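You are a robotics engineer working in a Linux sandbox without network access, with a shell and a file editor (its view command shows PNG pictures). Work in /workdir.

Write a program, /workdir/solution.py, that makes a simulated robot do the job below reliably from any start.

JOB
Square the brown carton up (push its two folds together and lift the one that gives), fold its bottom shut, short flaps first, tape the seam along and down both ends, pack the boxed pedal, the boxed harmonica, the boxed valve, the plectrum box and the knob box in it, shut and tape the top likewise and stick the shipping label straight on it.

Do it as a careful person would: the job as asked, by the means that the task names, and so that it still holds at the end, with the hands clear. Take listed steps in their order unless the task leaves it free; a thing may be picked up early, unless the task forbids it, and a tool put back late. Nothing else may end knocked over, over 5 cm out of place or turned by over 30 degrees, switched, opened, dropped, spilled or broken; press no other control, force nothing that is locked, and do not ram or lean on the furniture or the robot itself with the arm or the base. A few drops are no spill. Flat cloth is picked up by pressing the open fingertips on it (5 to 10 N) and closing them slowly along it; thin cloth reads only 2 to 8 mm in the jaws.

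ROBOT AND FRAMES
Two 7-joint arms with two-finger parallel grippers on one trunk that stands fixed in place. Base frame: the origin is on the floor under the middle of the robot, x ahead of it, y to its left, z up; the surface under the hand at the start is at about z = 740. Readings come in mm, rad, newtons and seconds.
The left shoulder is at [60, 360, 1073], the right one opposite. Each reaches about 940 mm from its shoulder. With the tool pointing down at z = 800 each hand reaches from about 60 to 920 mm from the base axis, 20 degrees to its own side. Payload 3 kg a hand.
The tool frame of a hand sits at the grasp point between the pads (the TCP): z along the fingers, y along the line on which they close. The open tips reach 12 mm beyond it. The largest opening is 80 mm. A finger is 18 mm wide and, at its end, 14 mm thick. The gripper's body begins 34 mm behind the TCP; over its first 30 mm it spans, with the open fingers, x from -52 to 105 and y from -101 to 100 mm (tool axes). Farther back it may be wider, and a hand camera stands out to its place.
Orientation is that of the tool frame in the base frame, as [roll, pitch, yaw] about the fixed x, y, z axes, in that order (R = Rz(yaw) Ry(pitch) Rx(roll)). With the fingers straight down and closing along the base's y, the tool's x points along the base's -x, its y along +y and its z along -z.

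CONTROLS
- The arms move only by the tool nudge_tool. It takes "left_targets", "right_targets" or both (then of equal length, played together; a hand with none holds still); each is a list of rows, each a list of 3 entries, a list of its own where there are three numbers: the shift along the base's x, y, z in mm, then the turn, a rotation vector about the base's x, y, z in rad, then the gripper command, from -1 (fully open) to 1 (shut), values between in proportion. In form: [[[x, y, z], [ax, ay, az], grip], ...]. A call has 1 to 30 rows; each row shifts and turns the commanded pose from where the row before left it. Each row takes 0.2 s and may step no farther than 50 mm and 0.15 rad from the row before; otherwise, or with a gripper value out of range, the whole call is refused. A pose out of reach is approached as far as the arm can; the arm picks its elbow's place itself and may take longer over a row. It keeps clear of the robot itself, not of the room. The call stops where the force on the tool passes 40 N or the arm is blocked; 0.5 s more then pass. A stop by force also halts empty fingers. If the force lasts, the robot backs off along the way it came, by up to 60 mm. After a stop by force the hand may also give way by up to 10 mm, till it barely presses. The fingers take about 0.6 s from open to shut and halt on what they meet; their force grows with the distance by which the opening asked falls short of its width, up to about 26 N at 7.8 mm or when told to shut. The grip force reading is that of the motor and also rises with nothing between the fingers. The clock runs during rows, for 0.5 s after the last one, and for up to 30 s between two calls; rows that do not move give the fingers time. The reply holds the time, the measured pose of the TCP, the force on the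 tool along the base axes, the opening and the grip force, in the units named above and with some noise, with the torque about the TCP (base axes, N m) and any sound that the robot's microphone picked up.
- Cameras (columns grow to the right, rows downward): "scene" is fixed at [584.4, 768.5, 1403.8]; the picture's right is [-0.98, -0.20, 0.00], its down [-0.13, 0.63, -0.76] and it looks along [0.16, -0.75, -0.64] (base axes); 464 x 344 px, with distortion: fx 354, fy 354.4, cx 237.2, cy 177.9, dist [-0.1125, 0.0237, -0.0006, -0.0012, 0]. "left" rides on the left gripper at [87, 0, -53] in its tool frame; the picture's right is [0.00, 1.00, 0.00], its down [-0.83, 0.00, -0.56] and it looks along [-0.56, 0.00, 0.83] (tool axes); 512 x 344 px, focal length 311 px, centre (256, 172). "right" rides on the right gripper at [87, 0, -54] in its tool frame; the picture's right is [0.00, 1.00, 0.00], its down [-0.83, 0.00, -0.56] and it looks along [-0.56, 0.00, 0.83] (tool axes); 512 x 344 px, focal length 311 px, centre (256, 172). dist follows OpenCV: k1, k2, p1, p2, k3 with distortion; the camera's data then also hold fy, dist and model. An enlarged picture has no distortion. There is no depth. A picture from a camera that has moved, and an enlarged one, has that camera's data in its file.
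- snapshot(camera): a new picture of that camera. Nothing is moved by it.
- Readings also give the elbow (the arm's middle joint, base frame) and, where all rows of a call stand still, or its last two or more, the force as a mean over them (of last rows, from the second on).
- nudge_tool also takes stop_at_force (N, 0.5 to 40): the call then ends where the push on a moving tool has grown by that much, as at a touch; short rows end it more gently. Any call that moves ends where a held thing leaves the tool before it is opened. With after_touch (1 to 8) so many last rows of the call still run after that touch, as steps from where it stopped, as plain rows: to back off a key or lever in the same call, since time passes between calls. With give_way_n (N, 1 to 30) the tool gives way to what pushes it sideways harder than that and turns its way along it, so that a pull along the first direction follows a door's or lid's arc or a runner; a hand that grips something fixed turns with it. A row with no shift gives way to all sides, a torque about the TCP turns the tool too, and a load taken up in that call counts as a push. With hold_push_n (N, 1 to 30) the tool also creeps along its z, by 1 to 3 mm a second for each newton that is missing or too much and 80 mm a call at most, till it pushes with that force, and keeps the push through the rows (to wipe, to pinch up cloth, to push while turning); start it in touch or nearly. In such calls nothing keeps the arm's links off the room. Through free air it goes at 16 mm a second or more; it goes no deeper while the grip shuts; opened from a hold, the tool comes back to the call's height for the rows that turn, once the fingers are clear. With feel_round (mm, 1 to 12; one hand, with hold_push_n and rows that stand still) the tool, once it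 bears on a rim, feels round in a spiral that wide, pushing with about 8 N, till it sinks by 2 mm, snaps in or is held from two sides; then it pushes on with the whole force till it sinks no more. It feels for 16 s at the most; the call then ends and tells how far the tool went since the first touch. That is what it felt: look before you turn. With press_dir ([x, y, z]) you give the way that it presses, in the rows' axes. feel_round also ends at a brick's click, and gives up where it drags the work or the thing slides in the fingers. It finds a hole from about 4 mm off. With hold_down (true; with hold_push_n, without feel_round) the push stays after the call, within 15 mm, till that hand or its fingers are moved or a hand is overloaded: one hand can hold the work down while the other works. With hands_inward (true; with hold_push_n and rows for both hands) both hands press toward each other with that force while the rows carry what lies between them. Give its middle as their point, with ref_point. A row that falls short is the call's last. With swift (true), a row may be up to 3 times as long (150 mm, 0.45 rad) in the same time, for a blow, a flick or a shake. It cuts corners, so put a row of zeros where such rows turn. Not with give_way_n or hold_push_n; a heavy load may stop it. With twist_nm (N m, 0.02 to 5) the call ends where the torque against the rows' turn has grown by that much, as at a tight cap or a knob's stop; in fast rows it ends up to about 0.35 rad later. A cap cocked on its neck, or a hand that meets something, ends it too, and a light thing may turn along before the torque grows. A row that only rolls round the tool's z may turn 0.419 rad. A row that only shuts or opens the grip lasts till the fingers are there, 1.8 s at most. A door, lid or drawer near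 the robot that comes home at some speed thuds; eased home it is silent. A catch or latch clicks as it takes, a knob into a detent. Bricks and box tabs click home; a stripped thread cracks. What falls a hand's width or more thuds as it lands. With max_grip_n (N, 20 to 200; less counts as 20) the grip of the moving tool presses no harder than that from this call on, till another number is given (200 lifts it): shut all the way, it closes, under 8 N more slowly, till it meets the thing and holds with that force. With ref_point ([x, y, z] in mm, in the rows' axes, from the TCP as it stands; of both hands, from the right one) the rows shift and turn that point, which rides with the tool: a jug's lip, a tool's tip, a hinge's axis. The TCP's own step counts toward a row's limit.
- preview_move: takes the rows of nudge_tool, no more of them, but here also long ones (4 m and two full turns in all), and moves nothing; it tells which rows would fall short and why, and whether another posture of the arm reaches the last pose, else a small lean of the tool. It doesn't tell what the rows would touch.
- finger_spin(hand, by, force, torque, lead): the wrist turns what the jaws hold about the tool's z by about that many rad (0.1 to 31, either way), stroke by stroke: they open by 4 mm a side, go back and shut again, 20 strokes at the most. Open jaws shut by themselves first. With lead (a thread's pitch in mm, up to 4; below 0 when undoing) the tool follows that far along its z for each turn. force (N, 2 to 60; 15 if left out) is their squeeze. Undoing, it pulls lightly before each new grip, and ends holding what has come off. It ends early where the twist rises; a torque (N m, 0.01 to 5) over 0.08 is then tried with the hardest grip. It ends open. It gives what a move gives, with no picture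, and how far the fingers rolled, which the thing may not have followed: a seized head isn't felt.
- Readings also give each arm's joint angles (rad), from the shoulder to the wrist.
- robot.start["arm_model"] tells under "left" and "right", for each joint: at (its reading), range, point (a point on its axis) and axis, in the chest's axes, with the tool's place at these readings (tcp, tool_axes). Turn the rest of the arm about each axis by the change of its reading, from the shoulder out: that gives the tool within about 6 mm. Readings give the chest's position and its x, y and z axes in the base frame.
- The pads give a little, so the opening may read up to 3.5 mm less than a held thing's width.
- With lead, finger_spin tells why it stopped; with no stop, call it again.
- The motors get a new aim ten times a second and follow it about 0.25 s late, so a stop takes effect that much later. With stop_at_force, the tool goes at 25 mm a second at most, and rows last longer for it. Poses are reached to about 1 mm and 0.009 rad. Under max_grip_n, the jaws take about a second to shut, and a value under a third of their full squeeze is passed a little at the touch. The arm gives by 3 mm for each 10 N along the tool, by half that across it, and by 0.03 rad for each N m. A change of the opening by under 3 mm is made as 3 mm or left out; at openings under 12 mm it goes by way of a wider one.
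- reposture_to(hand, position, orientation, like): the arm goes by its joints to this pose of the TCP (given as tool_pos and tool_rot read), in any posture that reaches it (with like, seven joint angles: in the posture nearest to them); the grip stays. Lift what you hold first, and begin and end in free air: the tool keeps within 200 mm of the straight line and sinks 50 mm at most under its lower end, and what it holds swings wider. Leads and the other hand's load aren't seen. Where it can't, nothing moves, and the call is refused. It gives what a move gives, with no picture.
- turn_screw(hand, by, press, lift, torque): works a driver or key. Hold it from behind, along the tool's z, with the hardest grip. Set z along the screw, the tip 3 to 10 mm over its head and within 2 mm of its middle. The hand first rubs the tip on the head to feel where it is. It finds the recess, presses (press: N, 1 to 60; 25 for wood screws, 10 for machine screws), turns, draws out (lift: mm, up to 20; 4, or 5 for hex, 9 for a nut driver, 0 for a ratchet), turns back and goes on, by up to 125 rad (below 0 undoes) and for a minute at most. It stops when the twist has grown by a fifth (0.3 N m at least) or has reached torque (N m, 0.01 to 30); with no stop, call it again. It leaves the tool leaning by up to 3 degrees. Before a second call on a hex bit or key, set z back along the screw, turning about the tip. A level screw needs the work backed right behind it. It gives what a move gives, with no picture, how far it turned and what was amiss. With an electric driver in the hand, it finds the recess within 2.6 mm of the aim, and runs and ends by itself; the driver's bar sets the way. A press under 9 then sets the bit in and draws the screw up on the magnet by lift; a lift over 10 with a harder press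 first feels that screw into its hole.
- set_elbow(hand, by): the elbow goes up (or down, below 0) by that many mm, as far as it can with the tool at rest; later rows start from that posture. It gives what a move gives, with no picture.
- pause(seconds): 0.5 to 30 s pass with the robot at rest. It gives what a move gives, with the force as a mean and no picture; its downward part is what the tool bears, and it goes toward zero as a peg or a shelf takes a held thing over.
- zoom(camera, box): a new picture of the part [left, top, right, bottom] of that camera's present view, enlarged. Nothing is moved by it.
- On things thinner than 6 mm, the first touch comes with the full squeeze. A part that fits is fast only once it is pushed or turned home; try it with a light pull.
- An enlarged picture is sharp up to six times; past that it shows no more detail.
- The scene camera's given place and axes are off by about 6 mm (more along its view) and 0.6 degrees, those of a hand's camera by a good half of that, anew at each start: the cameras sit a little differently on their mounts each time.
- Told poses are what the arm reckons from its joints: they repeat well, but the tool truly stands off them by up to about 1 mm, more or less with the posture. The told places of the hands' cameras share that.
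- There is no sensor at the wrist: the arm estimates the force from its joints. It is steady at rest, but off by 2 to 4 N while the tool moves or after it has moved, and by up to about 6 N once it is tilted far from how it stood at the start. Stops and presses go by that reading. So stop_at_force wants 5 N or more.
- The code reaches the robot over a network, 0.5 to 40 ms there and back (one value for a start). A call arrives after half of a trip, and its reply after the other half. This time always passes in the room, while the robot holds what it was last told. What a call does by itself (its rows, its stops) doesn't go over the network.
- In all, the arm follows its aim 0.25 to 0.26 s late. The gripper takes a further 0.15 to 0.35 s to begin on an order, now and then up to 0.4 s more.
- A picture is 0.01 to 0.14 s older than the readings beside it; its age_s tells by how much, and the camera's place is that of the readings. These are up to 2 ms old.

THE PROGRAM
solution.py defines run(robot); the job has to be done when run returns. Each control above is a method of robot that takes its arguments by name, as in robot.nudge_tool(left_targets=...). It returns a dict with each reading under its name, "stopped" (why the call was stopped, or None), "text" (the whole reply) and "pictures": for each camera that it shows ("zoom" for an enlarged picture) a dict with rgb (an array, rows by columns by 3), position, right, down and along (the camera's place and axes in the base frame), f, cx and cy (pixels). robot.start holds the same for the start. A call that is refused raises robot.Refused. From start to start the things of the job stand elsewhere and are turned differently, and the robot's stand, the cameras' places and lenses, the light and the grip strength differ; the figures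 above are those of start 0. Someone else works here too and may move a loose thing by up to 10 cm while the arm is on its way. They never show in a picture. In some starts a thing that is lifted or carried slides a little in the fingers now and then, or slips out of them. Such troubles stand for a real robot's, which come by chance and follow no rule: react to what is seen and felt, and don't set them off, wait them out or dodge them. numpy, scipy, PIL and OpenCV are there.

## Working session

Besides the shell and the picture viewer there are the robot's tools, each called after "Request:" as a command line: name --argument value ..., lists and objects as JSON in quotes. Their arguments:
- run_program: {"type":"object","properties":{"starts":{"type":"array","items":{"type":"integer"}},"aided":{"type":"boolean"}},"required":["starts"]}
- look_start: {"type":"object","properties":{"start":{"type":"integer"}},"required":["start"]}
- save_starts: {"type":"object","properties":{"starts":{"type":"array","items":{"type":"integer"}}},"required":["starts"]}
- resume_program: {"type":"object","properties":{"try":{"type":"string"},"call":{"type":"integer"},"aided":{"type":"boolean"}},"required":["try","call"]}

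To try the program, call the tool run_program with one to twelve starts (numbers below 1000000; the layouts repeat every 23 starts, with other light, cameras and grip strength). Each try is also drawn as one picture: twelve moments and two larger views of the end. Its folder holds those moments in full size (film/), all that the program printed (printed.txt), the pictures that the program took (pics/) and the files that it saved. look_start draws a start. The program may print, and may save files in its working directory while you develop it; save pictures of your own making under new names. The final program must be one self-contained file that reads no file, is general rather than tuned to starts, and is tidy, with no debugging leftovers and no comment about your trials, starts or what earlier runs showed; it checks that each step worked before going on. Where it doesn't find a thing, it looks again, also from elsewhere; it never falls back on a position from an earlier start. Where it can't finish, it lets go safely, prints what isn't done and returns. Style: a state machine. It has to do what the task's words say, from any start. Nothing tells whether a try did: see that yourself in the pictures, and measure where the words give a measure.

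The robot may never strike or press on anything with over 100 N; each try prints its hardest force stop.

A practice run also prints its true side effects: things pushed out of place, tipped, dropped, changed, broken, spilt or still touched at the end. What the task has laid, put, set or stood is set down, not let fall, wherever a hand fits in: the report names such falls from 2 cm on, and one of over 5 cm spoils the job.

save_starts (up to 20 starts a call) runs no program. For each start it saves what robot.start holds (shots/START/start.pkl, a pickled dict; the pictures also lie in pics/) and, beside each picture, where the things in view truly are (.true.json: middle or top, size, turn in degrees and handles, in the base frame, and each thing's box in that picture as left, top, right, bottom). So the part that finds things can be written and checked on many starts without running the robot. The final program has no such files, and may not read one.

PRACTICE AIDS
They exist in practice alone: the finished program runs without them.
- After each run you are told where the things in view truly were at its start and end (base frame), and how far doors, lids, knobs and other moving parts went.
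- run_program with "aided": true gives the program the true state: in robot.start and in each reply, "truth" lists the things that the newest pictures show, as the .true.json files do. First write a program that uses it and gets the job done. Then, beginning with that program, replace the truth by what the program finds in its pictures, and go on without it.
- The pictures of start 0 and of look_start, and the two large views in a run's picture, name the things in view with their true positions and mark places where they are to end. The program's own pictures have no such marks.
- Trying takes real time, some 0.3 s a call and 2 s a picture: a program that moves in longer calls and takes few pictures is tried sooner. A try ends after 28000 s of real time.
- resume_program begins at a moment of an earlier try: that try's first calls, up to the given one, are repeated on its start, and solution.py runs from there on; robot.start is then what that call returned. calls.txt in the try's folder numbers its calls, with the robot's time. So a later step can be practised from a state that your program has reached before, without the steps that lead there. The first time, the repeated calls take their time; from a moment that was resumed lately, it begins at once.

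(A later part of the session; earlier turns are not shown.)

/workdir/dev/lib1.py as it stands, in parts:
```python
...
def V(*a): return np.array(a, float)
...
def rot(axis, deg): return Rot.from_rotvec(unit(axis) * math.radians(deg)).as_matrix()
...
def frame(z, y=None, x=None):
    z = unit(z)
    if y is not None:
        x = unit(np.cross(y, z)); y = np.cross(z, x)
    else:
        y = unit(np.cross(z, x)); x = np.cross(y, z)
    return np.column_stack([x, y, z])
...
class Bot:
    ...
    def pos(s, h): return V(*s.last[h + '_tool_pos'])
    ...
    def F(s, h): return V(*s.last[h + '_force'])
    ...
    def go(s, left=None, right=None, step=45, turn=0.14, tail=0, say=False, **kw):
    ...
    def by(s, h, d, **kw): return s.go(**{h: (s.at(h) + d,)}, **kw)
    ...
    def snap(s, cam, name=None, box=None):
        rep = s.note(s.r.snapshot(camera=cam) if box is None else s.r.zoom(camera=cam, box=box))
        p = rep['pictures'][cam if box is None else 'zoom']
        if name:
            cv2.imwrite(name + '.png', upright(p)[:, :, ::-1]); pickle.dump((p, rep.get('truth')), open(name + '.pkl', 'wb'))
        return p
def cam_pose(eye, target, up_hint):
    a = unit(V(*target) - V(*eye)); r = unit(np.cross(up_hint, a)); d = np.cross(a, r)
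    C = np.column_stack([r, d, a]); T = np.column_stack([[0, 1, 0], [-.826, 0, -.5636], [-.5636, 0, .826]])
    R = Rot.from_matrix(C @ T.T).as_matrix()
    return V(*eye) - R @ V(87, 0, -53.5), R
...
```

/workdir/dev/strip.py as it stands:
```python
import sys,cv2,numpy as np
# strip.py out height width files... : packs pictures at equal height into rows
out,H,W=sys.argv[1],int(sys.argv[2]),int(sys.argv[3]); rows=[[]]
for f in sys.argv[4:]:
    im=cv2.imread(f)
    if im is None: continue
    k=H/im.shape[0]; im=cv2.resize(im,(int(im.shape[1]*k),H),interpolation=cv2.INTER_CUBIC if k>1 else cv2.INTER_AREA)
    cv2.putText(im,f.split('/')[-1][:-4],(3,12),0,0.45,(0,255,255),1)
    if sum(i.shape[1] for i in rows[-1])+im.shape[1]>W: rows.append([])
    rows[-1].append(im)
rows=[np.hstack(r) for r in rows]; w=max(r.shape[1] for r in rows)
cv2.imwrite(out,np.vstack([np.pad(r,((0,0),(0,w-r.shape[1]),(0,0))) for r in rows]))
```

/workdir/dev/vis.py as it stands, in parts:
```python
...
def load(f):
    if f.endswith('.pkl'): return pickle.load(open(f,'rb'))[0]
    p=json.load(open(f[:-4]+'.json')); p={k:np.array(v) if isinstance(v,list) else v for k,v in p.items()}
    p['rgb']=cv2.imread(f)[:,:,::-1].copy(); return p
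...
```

Request:
resume_program --try "runs/017_start0" --call 7 --aided true

```text
start 0: the program ran to its end; ended at 27 s after 17 calls; force stops 0; side effects: order gun is still touched; picture: runs/018_start0/film.png
truly, at the start (base frame, mm): brown carton middle [740.0, 44.0, 742.0], turned -88.0 degrees; boxed pedal middle [875.0, 295.0, 764.0], turned -90.0 degrees; brown carton inside top [695.0, 42.0, 818.0], turned -88.0 degrees; boxed harmonica middle [795.0, 295.0, 757.0], turned -90.0 degrees; boxed valve middle [725.0, 295.0, 759.0], turned -90.0 degrees; plectrum box middle [655.0, 337.0, 756.0], turned -90.0 degrees; knob box middle [655.0, 253.0, 758.0], turned -90.0 degrees; shipping label middle [774.0, -450.0, 815.0], turned -90.0 degrees; brown carton back bottom flap middle [657.0, -109.0, 751.0], turned to 0.0 degrees (shut 90.0, open 0.0); red tape gun middle [770.0, -290.0, 769.0], turned 0.0 degrees; brown carton back wall middle [745.0, -106.0, 751.0], turned to 178.0 degrees (shut 90.0, open 0.0); brown carton back top flap middle [834.0, -103.0, 751.0], turned to 0.0 degrees (shut 90.0, open 0.0); brown carton left bottom flap middle [654.0, 76.0, 748.0], turned to 0.0 degrees (shut 90.0, open 0.0); goods board middle [765.0, 295.0, 744.0], turned -90.0 degrees; brown carton front bottom flap middle [651.0, 40.0, 742.0], turned to 0.0 degrees (shut 90.0, open 0.0); label feeder middle [800.0, -450.0, 777.0], turned -90.0 degrees
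truly, at the end (base frame, mm): brown carton middle [740.0, 44.0, 742.0], turned -88.0 degrees; boxed pedal middle [875.0, 295.0, 764.0], turned -90.0 degrees; brown carton inside top [695.0, 42.0, 818.0], turned -88.0 degrees; boxed harmonica middle [795.0, 295.0, 757.0], turned -90.0 degrees; boxed valve middle [725.0, 295.0, 759.0], turned -90.0 degrees; plectrum box middle [655.0, 337.0, 756.0], turned -90.0 degrees; knob box middle [655.0, 253.0, 758.0], turned -90.0 degrees; shipping label middle [774.0, -450.0, 815.0], turned -90.0 degrees; red tape gun middle [720.0, -290.0, 921.0], turned 94.0 degrees; brown carton back wall middle [745.0, -106.0, 751.0], turned to 178.0 degrees (shut 90.0, open 0.0); brown carton back bottom flap middle [657.0, -109.0, 751.0], turned to 0.0 degrees (shut 90.0, open 0.0); brown carton back top flap middle [834.0, -103.0, 751.0], turned to 0.0 degrees (shut 90.0, open 0.0); brown carton front bottom flap middle [651.0, 40.0, 742.0], turned to 0.0 degrees (shut 90.0, open 0.0); brown carton left wall middle [739.0, 79.0, 748.0], turned to 2.0 degrees (shut 90.0, open 0.0); brown carton left bottom flap middle [654.0, 76.0, 748.0], turned to 0.0 degrees (shut 90.0, open 0.0); brown carton front top flap middle [829.0, 47.0, 742.0], turned to 0.0 degrees (shut 90.0, open 0.0)
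truly, parts that move: brown carton back bottom flap turns from 90 (shut) to 0 (open) degrees: 0 at the start, 0 to 0 on the way, 0 at the end; brown carton back wall turns from 90 (shut) to 0 (open) degrees: 178 at the start, 178 to 178 on the way, 178 at the end; brown carton back top flap turns from 90 (shut) to 0 (open) degrees: 0 at the start, 0 to 0 on the way, 0 at the end; brown carton left bottom flap turns from 90 (shut) to 0 (open) degrees: 0 at the start, 0 to 0 on the way, 0 at the end; brown carton front bottom flap turns from 90 (shut) to 0 (open) degrees: 0 at the start, 0 to 0 on the way, 0 at the end; brown carton front top flap turns from 90 (shut) to 0 (open) degrees: 0 at the start, 0 to 0 on the way, 0 at the end; brown carton left wall turns from 90 (shut) to 0 (open) degrees: 2 at the start, 2 to 2 on the way, 2 at the end
[[ 1.   0.   0.3]
 [ 0.   1.   0. ]
 [-0.3  0.   1. ]] [-174.5  -32.3   55.7]
t16 r p[ 803. -291.  983.] e1 F[-2. -1. -7.] o21.8 
g2 F [-1.8 -1.1 -6.7] T [0.1, 0.05, 0.12] o 21.8 [-40.4  17.1  14.3] (82.0, 90) []
[-0.29, 0.913, 0.197, 1.183, 1.084, 1.48, 1.063]
t18 r p[ 804. -290.  937.] e0 F[-3. -1. -5.] o21.8 stopped in row 5 (right hand): the force on the tool changed by as much as was asked; the 
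roller [ 771.3 -291.   753.5]
g3 F [-2.  -0.1  1.9] T [-0.08, 0.16, 0.04] o 21.8 [-40.9  17.   14.8] (112.0, 90) []
g4 F [-1.2 -1.2  2.3] T [-0.18, 0.19, 0.02] o 21.8 [-41.4  17.1  14.3] (133.0, 90) []
g5 F [ 0.4 -0.8  0.7] T [0.08, 0.3, 0.22] o 21.8 [-41.1  17.1  14.3] (136.0, 90) []
g6 F [-0.5 -1.5  2.2] T [0.07, 0.19, 0.09] o 21.8 [-41.   16.9  14.7] (122.0, 90) []
g7 F [-4.3 -0.6 -8.1] T [-0.02, -0.07, -0.46] o 21.8 [-40.8  17.2  14.2] (94.0, 90) []
```

```bash
cd /workdir/runs/018_start0; python3 ../../dev/strip.py /workdir/tmp/a.png 330 1400 g[2-7].png
```

```text
(no output)
```

View /workdir/tmp/a.png

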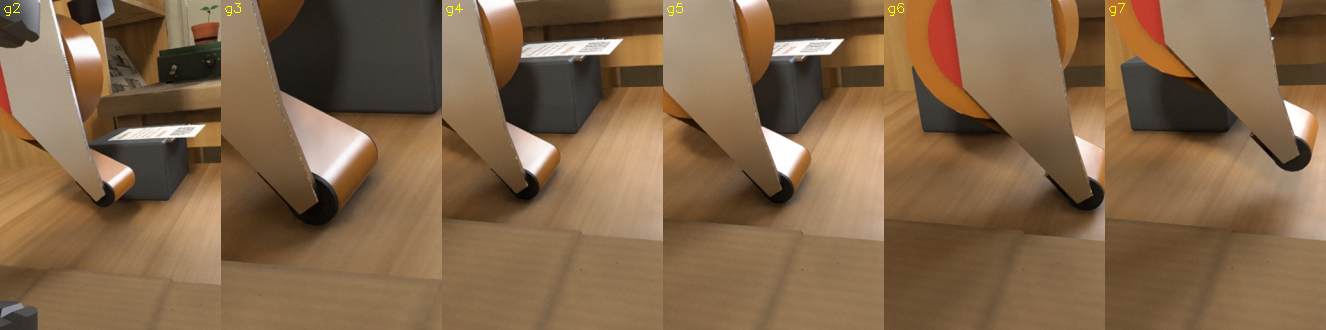

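```bash
cd /workdir && ls dev runs && cat dev/lib1.py
```

```text
dev:
e1.py
e2.py
e3.py
e4.py
e5.py
e6.py
e7.py
e8.py
e8b.py
lib0.py
lib1.py
mk.sh
mont.py
strip.py
vis.py

runs:
003_start0
004_start0
005_start0
006_start0
007_start0
008_start0
009_start0
010_start0
011_start0
012_start0
013_start0
014_start0
015_start0
016_start0
017_start0
018_start0
import math, pickle, time
import numpy as np, cv2
from scipy.spatial.transform import Rotation as Rot
np.set_printoptions(precision=1, suppress=True, linewidth=200)
DOWN = np.diag([-1., 1., -1.])
X, Y, Z = np.eye(3)
HANDS = ('left', 'right')
def V(*a): return np.array(a, float)
def unit(v):
    v = np.asarray(v, float); return v / np.linalg.norm(v)
def rot(axis, deg): return Rot.from_rotvec(unit(axis) * math.radians(deg)).as_matrix()
def sind(a): return math.sin(math.radians(a))
def cosd(a): return math.cos(math.radians(a))
def frame(z, y=None, x=None):
    z = unit(z)
    if y is not None:
        x = unit(np.cross(y, z)); y = np.cross(z, x)
    else:
        y = unit(np.cross(z, x)); x = np.cross(y, z)
    return np.column_stack([x, y, z])
def grip_of(mm): return float(np.clip(1 - mm / 40., -1, 1))
class Bot:
    def __init__(s, robot):
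        s.r = robot; s.last = robot.start; s.calls = 0; s.strict = True
        s.g = {h: 1.0 if robot.start[h + '_finger_force'] > 8 else grip_of(robot.start[h + '_opening']) for h in HANDS}
        s.truth = {}; s.note(robot.start); s.cmd = {}
        for h in HANDS: s.sync(h)
    def sync(s, h): s.cmd[h] = (s.pos(h), s.R(h))
    def note(s, rep):
        for t in rep.get('truth') or []: s.truth[t['name']] = t
        if 'left_tool_pos' in rep: s.last = rep
        return rep
    def pos(s, h): return V(*s.last[h + '_tool_pos'])
    def R(s, h): return Rot.from_euler('xyz', s.last[h + '_tool_rot']).as_matrix()
    def F(s, h): return V(*s.last[h + '_force'])
    def at(s, h): return s.cmd[h][0].copy()
    def legs(s, h, wps, step, turn):
        p, R = s.cmd[h]; out = []
        for w in wps:
            q = p if w[0] is None else V(*w[0]); Q = R if len(w) < 2 or w[1] is None else w[1]
            if len(w) > 2 and w[2] is not None: s.g[h] = grip_of(w[2])
            rv = Rot.from_matrix(Q @ R.T).as_rotvec()
            k = max(1, math.ceil(np.linalg.norm(q - p) / step), math.ceil(np.linalg.norm(rv) / turn))
            out.append((q - p, rv, s.g[h], k)); p, R = q, Q
        s.cmd[h] = (p, R)
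        return out
    def go(s, left=None, right=None, step=45, turn=0.14, tail=0, say=False, **kw):
        plan = {h: s.legs(h, w if isinstance(w, list) else [w], step, turn) for h, w in (('left', left), ('right', right)) if w is not None}
        rows = {h: [] for h in plan}
        m = max(len(v) for v in plan.values())
        for h in plan: plan[h] += [(np.zeros(3), np.zeros(3), s.g[h], 1)] * (m - len(plan[h]))
        for i in range(m):
            k = max(plan[h][i][3] for h in plan)
            for h in plan:
                d, rv, g, _ = plan[h][i]
                rows[h] += [[(d / k).tolist(), (rv / k).tolist(), g]] * k
        for h in rows: rows[h] += [[[0, 0, 0], [0, 0, 0], s.g[h]]] * tail
        for a in range(0, len(next(iter(rows.values()))), 30):
            rep = s.note(s.r.nudge_tool(**{h + '_targets': rows[h][a:a + 30] for h in rows}, **kw))
            if rep['stopped']:
                for h in plan: s.sync(h)
                break
        if 'hold_push_n' in kw or 'give_way_n' in kw:
            for h in plan: s.sync(h)
        off = max(np.linalg.norm(s.pos(h) - s.at(h)) for h in plan)
        if say or off > 8 or (rep['stopped'] and 'as was asked' not in rep['stopped']): s.show(list(plan), rep)
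        if s.strict and any(np.linalg.norm(s.pos(h) - s.at(h)) > 6 + 0.8 * np.linalg.norm(s.F(h)) for h in plan): raise RuntimeError([l for l in rep['text'].split('\n') if not l.startswith(('left_', 'right_', 'chest'))])
        if rep['stopped'] and 'as was asked' not in rep['stopped'] and s.strict: raise RuntimeError(rep['stopped'])
        return rep
    def by(s, h, d, **kw): return s.go(**{h: (s.at(h) + d,)}, **kw)
    def grip(s, h, mm, **kw): return s.go(**{h: (None, None, mm)}, **kw)
    def show(s, hs, rep=None):
        rep = rep or s.last
        print('t%.0f' % rep['time_s'], *['%s p%s e%.0f F%s o%.1f' % (h[0], s.pos(h).round(), np.linalg.norm(s.pos(h) - s.at(h)), s.F(h).round(), rep[h + '_opening']) for h in hs], (rep['stopped'] or '')[:90], *[l for l in rep['text'].split('\n') if l.split(':')[0] not in rep][:2])
    def snap(s, cam, name=None, box=None):
        rep = s.note(s.r.snapshot(camera=cam) if box is None else s.r.zoom(camera=cam, box=box))
        p = rep['pictures'][cam if box is None else 'zoom']
        if name:
            cv2.imwrite(name + '.png', upright(p)[:, :, ::-1]); pickle.dump((p, rep.get('truth')), open(name + '.pkl', 'wb'))
        return p
def cam_pose(eye, target, up_hint):
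    a = unit(V(*target) - V(*eye)); r = unit(np.cross(up_hint, a)); d = np.cross(a, r)
    C = np.column_stack([r, d, a]); T = np.column_stack([[0, 1, 0], [-.826, 0, -.5636], [-.5636, 0, .826]])
    R = Rot.from_matrix(C @ T.T).as_matrix()
    return V(*eye) - R @ V(87, 0, -53.5), R
def angles(b):
    return {n.replace('brown carton ', ''): t['now'] for n, t in b.truth.items() if 'now' in t}
def report(b, name=None, cam='scene', box=(110, 70, 330, 250)):
    b.truth = {}
    b.snap(cam, name, list(box) if box and cam == 'scene' else None); c = b.truth.get('brown carton')
    print('>', name, 't%.0f' % b.last['time_s'], c and ([int(v) for v in c['centre']], c['yaw'], c['tilt']), ' '.join('%s=%.0f' % (''.join(w[0] for w in k.split()[:2]), v) for k, v in sorted(angles(b).items()) if abs(v) > .5))
def upright(p):
    k = int(np.argmax([-p['down'][2], p['right'][2], p['down'][2], -p['right'][2]]))
    return np.ascontiguousarray(np.rot90(p['rgb'], k))
```

```bash
cd /workdir && cat dev/e6.py dev/e7.py dev/e8.py dev/e8b.py; cat dev/mk.sh dev/strip.py dev/mont.py dev/vis.py
```

```text
def run(robot):
    b = Bot(robot)
    c = b.truth['brown carton']; o = V(c['centre'][0], c['centre'][1], 740)
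    Q = rot(Z, c['yaw'] + 90); A, B = Q @ Y, Q @ X
    P = lambda a, bb, z: o + a * A + bb * B + z * Z
    RL = rot(B, -8) @ frame(-Z, x=A)
    RR = rot(A, -15) @ frame(-Z, x=-A)
    b.go(left=(P(127, 0, 120), RL, 40), right=(P(-277, -20, 120), RR, 0))
    b.go(left=(P(127, 0, 15),), right=(P(-277, -20, 17),), step=25)
    b.go(left=(P(117 - 12, 0, 15),), right=(P(-269 + 14, -20, 17),), step=2.5, say=True)
    def arc(t, pre=0): return P(-269 + pre + 150 * (1 - cosd(t)), -20, 17 + 150 * (sind(t) - .035))
    b.go(right=(arc(10, 14),), step=2)
    ts = (15, 20, 25, 30, 40, 50, 60); pre = (10, 6, 3, 1, 0, 0, 0)
    b.go(right=[(arc(t, k),) for t, k in zip(ts, pre)], left=[(P(118 - k, 0, 15),) for k in pre], step=8, say=True)
    report(b, 's60')
    b.go(right=[(arc(t, k),) for t, k in ((50, 0), (40, 0), (30, -3), (20, -10))], step=10)
    b.go(left=(P(135, 0, 150),))
    report(b, 'rel')
    RP = rot(A, -60) @ frame(-Z, x=-B)
    b.go(left=[(P(60, -200, 150), frame(-Z, x=-B), 0), (P(-40, -170, 80), RP), (P(-40, -150, 30),), (P(-40, -118, 24),)], say=True)
    b.by('left', -20 * Z, step=3, stop_at_force=6, say=True)
    b.by('left', -5 * Z, step=3, say=True)
    for ts in (range(30, 91, 10), (100, 110, 120)):
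        b.go(right=[(arc(t),) for t in ts], step=10, say=True); report(b, 'o%d' % ts[-1])
    b.go(right=[(arc(t),) for t in (110, 100, 90, 80, 70)], step=10); b.by('right', -30 * A + 60 * Z)
    report(b, 'rel120'); robot.pause(seconds=10); report(b, 'later')
def run(robot):
    b = Bot(robot)
    o = V(738, 47, 740)
    Q = rot(Z, 3); A, B = Q @ Y, Q @ X
    P = lambda a, bb, z: o + a * A + bb * B + z * Z
    def arc(t, pre=0): return P(-269 + pre + 150 * (1 - cosd(t)), -10, 17 + 150 * (sind(t) - .035))
    def cycle(top, wait, name):
        b.go(right=[(arc(50, -20) + 40 * Z,), (arc(50, -10),)])
        b.go(right=[(arc(t),) for t in range(60, top + 1, 10)], step=20, say=True)
        if wait: robot.pause(seconds=wait)
        b.go(right=[(arc(t),) for t in range(top - 10, 59, -10)], step=20); b.by('right', -30 * A + 60 * Z)
        report(b, name)
    cycle(120, 0, 'again')
    cycle(120, 20, 'dwell')
    RR = rot(B, 50) @ frame(-Z, x=-A)
    def arc2(t, r=140, d=7):
        return P(-110, -10, 3.5) + r * (-cosd(t) * A + sind(t) * Z) + (d + 8) * (-sind(t) * A - cosd(t) * Z)
    for top in (140, 160):
        b.go(right=[(arc2(45) - 30 * A + 60 * Z, frame(-Z, x=-A)), (arc2(45),)])
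        b.go(right=[(arc2(t), rot(B, max(0, (t - 80)) * .5) @ frame(-Z, x=-A)) for t in range(60, top + 1, 10)], step=20, say=True)
        report(b, 'top%d' % top)
        b.go(right=[(arc2(t), rot(B, max(0, (t - 80)) * .5) @ frame(-Z, x=-A)) for t in range(top - 10, 59, -10)], step=20); b.by('right', -30 * A + 60 * Z)
        report(b, 'rel%d' % top)
def see(b, name, target, half=70):
    p = b.cam; d = V(*target) - p['position']; u = p['cx'] + p['f'] * (d @ p['right']) / (d @ p['along']); v = p['cy'] + p['f'] * (d @ p['down']) / (d @ p['along'])
    u = np.clip(u, half, 512 - half); v = np.clip(v, half * .67, 344 - half * .67)
    b.truth = {}; b.snap('left', name, [int(u - half), int(v - half * .67), int(u + half), int(v + half * .67)])
    g = b.truth.get('red tape gun'); R = b.R('right')
    c = g and (R.T @ (V(*g['centre']) - b.pos('right')))
    print(name, 'F', b.F('right'), 'T', b.last['right_wrist_torque'], 'o', b.last['right_opening'], c, g and (g['yaw'], g['tilt']), [n for n in b.truth if 'tape' in n and 'gun' not in n])
    return c
def run(robot):
    b = Bot(robot)
    RG = rot(Y, -17) @ DOWN
    b.go(right=[((700, -307, 860), RG, 50), ((728, -307, 770),)], step=30); b.go(left=cam_pose((630, -20, 900), (750, -290, 800), X))
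    b.cam = b.snap('left')
    b.grip('right', 0, tail=4); c0 = see(b, 'g0', (770, -290, 770), 200)
    b.by('right', 90 * Z, step=15); c1 = see(b, 'g1', (770, -290, 850), 200)
    b.snap('right', 'own')
    delta = 17 + math.degrees(math.atan2(c1[2], -c1[0]) - math.atan2(c0[2], -c0[0])); print('delta', delta)
    G = rot(Y, delta)      # gun axes h, n, m in the tool frame
    roller = c1 - G @ V(141.5, 50.5, 0); print(G, roller)
    def gunpose(p, alpha):
        R = rot(Y, alpha - 90) @ frame(Y, x=Z) @ G.T
        return V(*p) - R @ roller, R
    b.by('right', 60 * Z)
    b.go(right=gunpose((770, -290, 800), 90), step=30, say=True); see(b, 'g2', (770, -290, 820), 150)
    print(b.last['right_joint angles'])
    b.go(right=gunpose((770, -290, 760), 90), step=30)
    b.by('right', -20 * Z, step=3, stop_at_force=6, say=True)
    print('roller', b.pos('right') + b.R('right') @ roller)
    b.by('right', -2 * Z, tail=2); see(b, 'g3', (770, -290, 760))
    for i, d in enumerate((15, 25, 60)):
        b.by('right', -d * X, step=5); see(b, 'g%d' % (4 + i), (740, -290, 760), 120)
    b.by('right', 30 * Z, step=5); see(b, 'g7', (730, -290, 760), 120)
def see(b, name, target, half=70):
    p = b.cam; d = V(*target) - p['position']; u = p['cx'] + p['f'] * (d @ p['right']) / (d @ p['along']); v = p['cy'] + p['f'] * (d @ p['down']) / (d @ p['along'])
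    u = np.clip(u, half, 512 - half); v = np.clip(v, half * .67, 344 - half * .67)
    b.truth = {}; b.snap('left', name, [int(u - half), int(v - half * .67), int(u + half), int(v + half * .67)])
    g = b.truth.get('red tape gun'); R = b.R('right')
    c = g and (R.T @ (V(*g['centre']) - b.pos('right')))
    print(name, 'F', b.F('right'), 'T', b.last['right_wrist_torque'], 'o', b.last['right_opening'], c, g and (g['yaw'], g['tilt']), [n for n in b.truth if 'tape' in n and 'gun' not in n])
    return c
def run(robot):
    b = Bot(robot)
    b.cam = b.snap('left'); delta = 17.4; c1 = V(-39.5, 18.2, 13.4)
    G = rot(Y, delta)      # gun axes h, n, m in the tool frame
    roller = c1 - G @ V(141.5, 50.5, 0); print(G, roller)
    def gunpose(p, alpha):
        R = rot(Y, alpha - 90) @ frame(Y, x=Z) @ G.T
        return V(*p) - R @ roller, R
    b.by('right', 210 * Z); b.go(right=gunpose((770, -290, 890), 90))
    b.go(right=gunpose((770, -290, 800), 90), step=30, say=True); see(b, 'g2', (770, -290, 820), 150)
    print(b.last['right_joint angles'])
    b.go(right=gunpose((770, -290, 760), 90), step=30)
    b.by('right', -20 * Z, step=3, stop_at_force=6, say=True)
    print('roller', b.pos('right') + b.R('right') @ roller)
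    b.by('right', -2 * Z, tail=2); see(b, 'g3', (770, -290, 760))
    for i, d in enumerate((15, 25, 60)):
        b.by('right', -d * X, step=5); see(b, 'g%d' % (4 + i), (740, -290, 760), 120)
    b.by('right', 30 * Z, step=5); see(b, 'g7', (730, -290, 760), 120)
#!/bin/bash
# usage: mk.sh files...  -> concatenates into solution.py
cd /workdir; cat "$@" > solution.py; python3 -m py_compile solution.py
import sys,cv2,numpy as np
# strip.py out height width files... : packs pictures at equal height into rows
out,H,W=sys.argv[1],int(sys.argv[2]),int(sys.argv[3]); rows=[[]]
for f in sys.argv[4:]:
    im=cv2.imread(f)
    if im is None: continue
    k=H/im.shape[0]; im=cv2.resize(im,(int(im.shape[1]*k),H),interpolation=cv2.INTER_CUBIC if k>1 else cv2.INTER_AREA)
    cv2.putText(im,f.split('/')[-1][:-4],(3,12),0,0.45,(0,255,255),1)
    if sum(i.shape[1] for i in rows[-1])+im.shape[1]>W: rows.append([])
    rows[-1].append(im)
rows=[np.hstack(r) for r in rows]; w=max(r.shape[1] for r in rows)
cv2.imwrite(out,np.vstack([np.pad(r,((0,0),(0,w-r.shape[1]),(0,0))) for r in rows]))
import sys,cv2,numpy as np
# mont.py out cols scale files...
out,cols,sc=sys.argv[1],int(sys.argv[2]),float(sys.argv[3]); ims=[cv2.imread(f) for f in sys.argv[4:]]
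names=[f.split('/')[-1] for f in sys.argv[4:]]
W=int(512*sc);H=int(344*sc)
T=[]
for im,n in zip(ims,names):
    k=min(W/im.shape[1],H/im.shape[0]); im=cv2.resize(im,None,fx=k,fy=k,interpolation=cv2.INTER_CUBIC if k>1 else cv2.INTER_AREA)
    t=np.zeros((H,W,3),np.uint8); t[:im.shape[0],:im.shape[1]]=im[:H,:W]; cv2.putText(t,n[:-4],(3,12),0,0.45,(0,255,255),1); T.append(t)
while len(T)%cols: T.append(np.zeros((H,W,3),np.uint8))
cv2.imwrite(out,np.vstack([np.hstack(T[i:i+cols]) for i in range(0,len(T),cols)]))
import pickle, json, numpy as np, cv2
def load(f):
    if f.endswith('.pkl'): return pickle.load(open(f,'rb'))[0]
    p=json.load(open(f[:-4]+'.json')); p={k:np.array(v) if isinstance(v,list) else v for k,v in p.items()}
    p['rgb']=cv2.imread(f)[:,:,::-1].copy(); return p
def proj(p,P):
    d=np.asarray(P,float)-p['position']; z=d@p['along']; x=d@p['right']/z; y=d@p['down']/z
    if p.get('dist') is not None:
        k1,k2,p1,p2,k3=p['dist']; r=x*x+y*y; f=1+k1*r+k2*r*r+k3*r**3
        x,y=x*f+2*p1*x*y+p2*(r+2*x*x), y*f+p1*(r+2*y*y)+2*p2*x*y
    return np.stack([p['cx']+p['f']*x,p['cy']+p.get('fy',p['f'])*y],-1)
def ray(p,u,v):
    d=p['along']+(u-p['cx'])/p['f']*p['right']+(v-p['cy'])/p['f']*p['down']; return d/np.linalg.norm(d)
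def onz(p,u,v,z):
    d=ray(p,u,v); return p['position']+d*(z-p['position'][2])/d[2]
def plane(p,o,a,b,na,nb,s=1.0,grid=10):
    """image of plane: columns along a, rows along b; s px per mm"""
    i,j=np.meshgrid(np.arange(int(na*s))/s,np.arange(int(nb*s))/s)
    P=np.asarray(o,float)+i[...,None]*np.asarray(a,float)+j[...,None]*np.asarray(b,float)
    uv=(proj(p,P)-0.5).astype(np.float32)
    im=cv2.remap(p['rgb'],uv[...,0],uv[...,1],cv2.INTER_CUBIC)[:,:,::-1].copy()
    if grid:
        for x in np.arange(0,na,grid):
            for y in np.arange(0,nb,grid): cv2.circle(im,(int(x*s),int(y*s)),1,(255,255,0),-1)
        ia,ib=np.argmax(np.abs(a)),np.argmax(np.abs(b))
        for x in np.arange(0,na,grid*2): cv2.putText(im,'%d'%(o[ia]+x*a[ia]),(int(x*s),10),0,0.33,(255,255,255),1)
        for y in np.arange(grid*2,nb,grid*2): cv2.putText(im,'%d'%(o[ib]+y*b[ib]),(0,int(y*s)),0,0.33,(255,255,255),1)
    return im
```

View /workdir/start0/pics/000_scene.png

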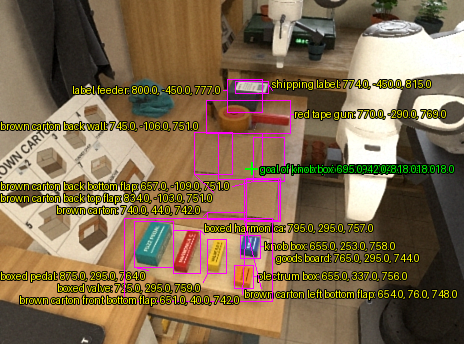

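```bash
cd /workdir && python3 -c "
import json
d=json.load(open('shots/0/pics/000_scene.true.json'))
for t in (d if isinstance(d,list) else d.get('things',d)): print(t)
" | cut -c1-420; ls runs/018_start0 runs/018_start0/film; cat runs/018_start0/printed.txt | tail -30; cat runs/011_start0/calls.txt | tail -8; cat runs/010_start0/calls.txt
```

```text
{'name': 'brown carton', 'centre': [740.0, 44.0, 742.0], 'size': [220.0, 101.0, 4.0], 'yaw': -88.0, 'tilt': 0, 'foot_top_z': [740.0, 743.0], 'box': [207, 212, 246, 219]}
{'name': 'boxed pedal', 'centre': [875.0, 295.0, 764.0], 'size': [100.0, 50.0, 36.0], 'yaw': -90.0, 'tilt': 0, 'foot_top_z': [746.0, 782.0], 'box': [134, 221, 173, 267]}
{'name': 'brown carton inside', 'top': [695.0, 42.0, 818.0], 'size': [208.0, 138.0], 'yaw': -88.0}
{'name': 'boxed harmonica', 'centre': [795.0, 295.0, 757.0], 'size': [105.0, 30.0, 22.0], 'yaw': -90.0, 'tilt': 0, 'foot_top_z': [746.0, 768.0], 'box': [173, 230, 200, 273]}
{'name': 'boxed valve', 'centre': [725.0, 295.0, 759.0], 'size': [72.0, 26.0, 26.0], 'yaw': -90.0, 'tilt': 0, 'foot_top_z': [746.0, 772.0], 'box': [207, 239, 226, 273]}
{'name': 'plectrum box', 'centre': [655.0, 337.0, 756.0], 'size': [42.0, 36.0, 20.0], 'yaw': -90.0, 'tilt': 0, 'foot_top_z': [746.0, 766.0], 'box': [234, 265, 253, 288]}
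{'name': 'knob box', 'centre': [655.0, 253.0, 758.0], 'size': [42.0, 40.0, 24.0], 'yaw': -90.0, 'tilt': 0, 'foot_top_z': [746.0, 770.0], 'box': [240, 235, 260, 258]}
{'name': 'shipping label', 'centre': [774.0, -450.0, 815.0], 'size': [76.0, 114.0, 0.0], 'yaw': -90.0, 'tilt': 0, 'foot_top_z': [814.0, 816.0], 'box': [235, 81, 268, 93]}
{'name': 'brown carton back bottom flap', 'centre': [657.0, -109.0, 751.0], 'handles': [[628.0, -146.0, 751.0]], 'moves': 'turns', 'axis': [0.04, -1.0, 0.0], 'pivot': [695.0, -108.0, 751.0], 'now': 0.0, 'shut_open': [90.0, 0.0], 'box': [253, 137, 284, 181]}
{'name': 'red tape gun', 'centre': [770.0, -290.0, 769.0], 'size': [307.0, 125.0, 58.0], 'yaw': 0.0, 'tilt': 0, 'foot_top_z': [740.0, 798.0], 'handles': [[676.0, -307.0, 769.0]], 'box': [206, 100, 290, 133]}
{'name': 'brown carton back wall', 'centre': [745.0, -106.0, 751.0], 'moves': 'turns', 'axis': [-1.0, -0.04, 0.0], 'pivot': [750.0, -216.0, 749.0], 'now': 178.0, 'shut_open': [90.0, 0.0], 'box': [218, 133, 262, 179]}
{'name': 'brown carton back top flap', 'centre': [834.0, -103.0, 751.0], 'handles': [[864.0, -102.0, 751.0]], 'moves': 'turns', 'axis': [-0.04, 1.0, 0.0], 'pivot': [796.0, -104.0, 751.0], 'now': 0.0, 'shut_open': [90.0, 0.0], 'box': [194, 132, 232, 174]}
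{'name': 'brown carton left bottom flap', 'centre': [654.0, 76.0, 748.0], 'handles': [[625.0, 51.0, 749.0]], 'moves': 'turns', 'axis': [0.04, -1.0, 0.03], 'pivot': [692.0, 77.0, 748.0], 'now': 0.0, 'shut_open': [90.0, 0.0], 'box': [244, 179, 278, 220]}
{'name': 'goods board', 'centre': [765.0, 295.0, 744.0], 'size': [170.0, 310.0, 9.0], 'yaw': -90.0, 'tilt': 0, 'foot_top_z': [740.0, 749.0], 'box': [124, 218, 272, 301]}
{'name': 'brown carton front bottom flap', 'centre': [651.0, 40.0, 742.0], 'handles': [[620.0, 75.0, 742.0]], 'moves': 'turns', 'axis': [-0.04, 1.0, 0.0], 'pivot': [689.0, 42.0, 742.0], 'now': 0.0, 'shut_open': [90.0, 0.0], 'box': [246, 178, 280, 221]}
{'name': 'label feeder', 'centre': [800.0, -450.0, 777.0], 'size': [120.0, 118.0, 75.0], 'yaw': -90.0, 'tilt': 0, 'foot_top_z': [740.0, 815.0], 'box': [227, 79, 262, 112]}
runs/018_start0:
calls.txt
film
film.png
g2.pkl
g2.png
g3.pkl
g3.png
g4.pkl
g4.png
g5.pkl
g5.png
g6.pkl
g6.png
g7.pkl
g7.png
pics
printed.txt
solution.py

runs/018_start0/film:
00_0s.png
01_0s.png
02_6s.png
03_6s.png
04_11s.png
05_11s.png
06_17s.png
07_17s.png
08_22s.png
09_22s.png
10_27s.png
11_27s.png
[[ 1.   0.   0.3]
 [ 0.   1.   0. ]
 [-0.3  0.   1. ]] [-174.5  -32.3   55.7]
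t16 r p[ 803. -291.  983.] e1 F[-2. -1. -7.] o21.8 
g2 F [-1.8 -1.1 -6.7] T [0.1, 0.05, 0.12] o 21.8 [-40.4  17.1  14.3] (82.0, 90) []
[-0.29, 0.913, 0.197, 1.183, 1.084, 1.48, 1.063]
t18 r p[ 804. -290.  937.] e0 F[-3. -1. -5.] o21.8 stopped in row 5 (right hand): the force on the tool changed by as much as was asked; the 
roller [ 771.3 -291.   753.5]
g3 F [-2.  -0.1  1.9] T [-0.08, 0.16, 0.04] o 21.8 [-40.9  17.   14.8] (112.0, 90) []
g4 F [-1.2 -1.2  2.3] T [-0.18, 0.19, 0.02] o 21.8 [-41.4  17.1  14.3] (133.0, 90) []
g5 F [ 0.4 -0.8  0.7] T [0.08, 0.3, 0.22] o 21.8 [-41.1  17.1  14.3] (136.0, 90) []
g6 F [-0.5 -1.5  2.2] T [0.07, 0.19, 0.09] o 21.8 [-41.   16.9  14.7] (122.0, 90) []
g7 F [-4.3 -0.6 -8.1] T [-0.02, -0.07, -0.46] o 21.8 [-40.8  17.2  14.2] (94.0, 90) []
37 96.0 s nudge_tool
38 96.1 s zoom
39 97.3 s nudge_tool
40 102.1 s nudge_tool
41 102.1 s zoom
42 106.6 s nudge_tool
43 107.5 s nudge_tool
44 107.5 s zoom
1 3.2 s nudge_tool
2 4.7 s nudge_tool
3 7.0 s nudge_tool
4 9.7 s nudge_tool
5 14.2 s nudge_tool
6 14.2 s zoom
7 17.2 s nudge_tool
8 18.6 s nudge_tool
9 18.6 s zoom
10 23.9 s nudge_tool
11 25.3 s nudge_tool
12 26.2 s nudge_tool
13 31.1 s nudge_tool
14 31.1 s zoom
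15 33.4 s nudge_tool
16 33.5 s zoom
17 37.0 s nudge_tool
18 38.0 s nudge_tool
19 38.1 s zoom
20 48.6 s pause
21 48.6 s zoom
```

```bash
cd /workdir && cat runs/018_start0/calls.txt | head -30; python3 dev/strip.py /tmp/a.png 420 1500 runs/018_start0/g2.png runs/018_start0/g3.png runs/018_start0/g5.png runs/018_start0/g7.png
```

```text
1 2.7 s nudge_tool
2 5.7 s nudge_tool
3 5.7 s snapshot
4 7.7 s nudge_tool
5 7.7 s zoom
6 9.4 s nudge_tool
7 9.4 s zoom
8 9.4 s snapshot
9 11.1 s nudge_tool
10 14.6 s nudge_tool
11 15.7 s nudge_tool
12 15.8 s zoom
13 16.7 s nudge_tool
14 18.2 s nudge_tool
15 19.3 s nudge_tool
16 19.3 s zoom
17 20.4 s nudge_tool
18 20.4 s zoom
19 22.0 s nudge_tool
20 22.0 s zoom
21 24.9 s nudge_tool
22 24.9 s zoom
23 26.7 s nudge_tool
24 26.7 s zoom
```

View /tmp/a.png

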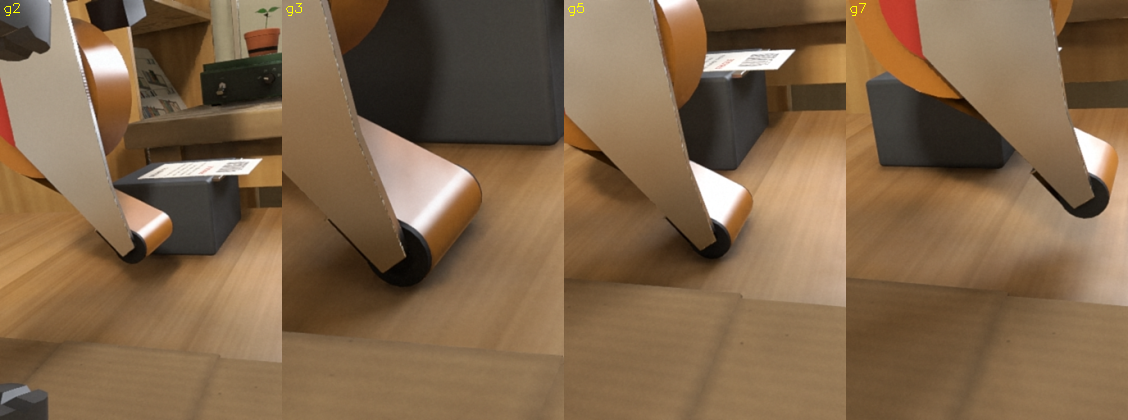

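```bash
cd /workdir && cat > dev/e9.py <<'EOF'
def see(b, name, target, half=70):
    p = b.cam; d = V(*target) - p['position']; u = p['cx'] + p['f'] * (d @ p['right']) / (d @ p['along']); v = p['cy'] + p['f'] * (d @ p['down']) / (d @ p['along'])
    u = np.clip(u, half, 512 - half); v = np.clip(v, half * .67, 344 - half * .67)
    b.truth = {}; b.snap('left', name, [int(u - half), int(v - half * .67), int(u + half), int(v + half * .67)])
    g = b.truth.get('red tape gun'); R = b.R('right')
    c = g and (R.T @ (V(*g['centre']) - b.pos('right')))
    print(name, 'F', b.F('right'), 'T', b.last['right_wrist_torque'], c, [n for n in b.truth if 'tape' in n and 'gun' not in n], b.truth.get('brown carton back wall', {}).get('centre'))
    return c
def run(robot):
    b = Bot(robot)
    delta = 17.4; G = rot(Y, delta); roller = V(-174.5, -32.3, 55.7)
    def gunpose(p, alpha):
        R = rot(Y, alpha - 90) @ frame(Y, x=Z) @ G.T
        return V(*p) - R @ roller, R
    b.go(left=cam_pose((740, 130, 900), (760, -120, 760), X))
    b.cam = b.snap('left')
    b.go(right=[gunpose((770, -290, 820), 60), gunpose((840, -130, 820), 60), gunpose((840, -130, 772), 60)], step=30)
    b.by('right', -20 * Z, step=3, stop_at_force=6, say=True)
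    print('roller', b.pos('right') + b.R('right') @ roller)
    b.by('right', -4 * Z, tail=2); see(b, 'g3', (840, -130, 760))
    for i, d in enumerate((15, 25, 60)):
        b.by('right', -d * X, step=5); see(b, 'g%d' % (4 + i), (790, -130, 760), 120)
    b.by('right', 30 * Z, step=5); see(b, 'g7', (790, -130, 760), 120)
EOF
dev/mk.sh dev/lib1.py dev/e9.py
```

```text
(no output)
```

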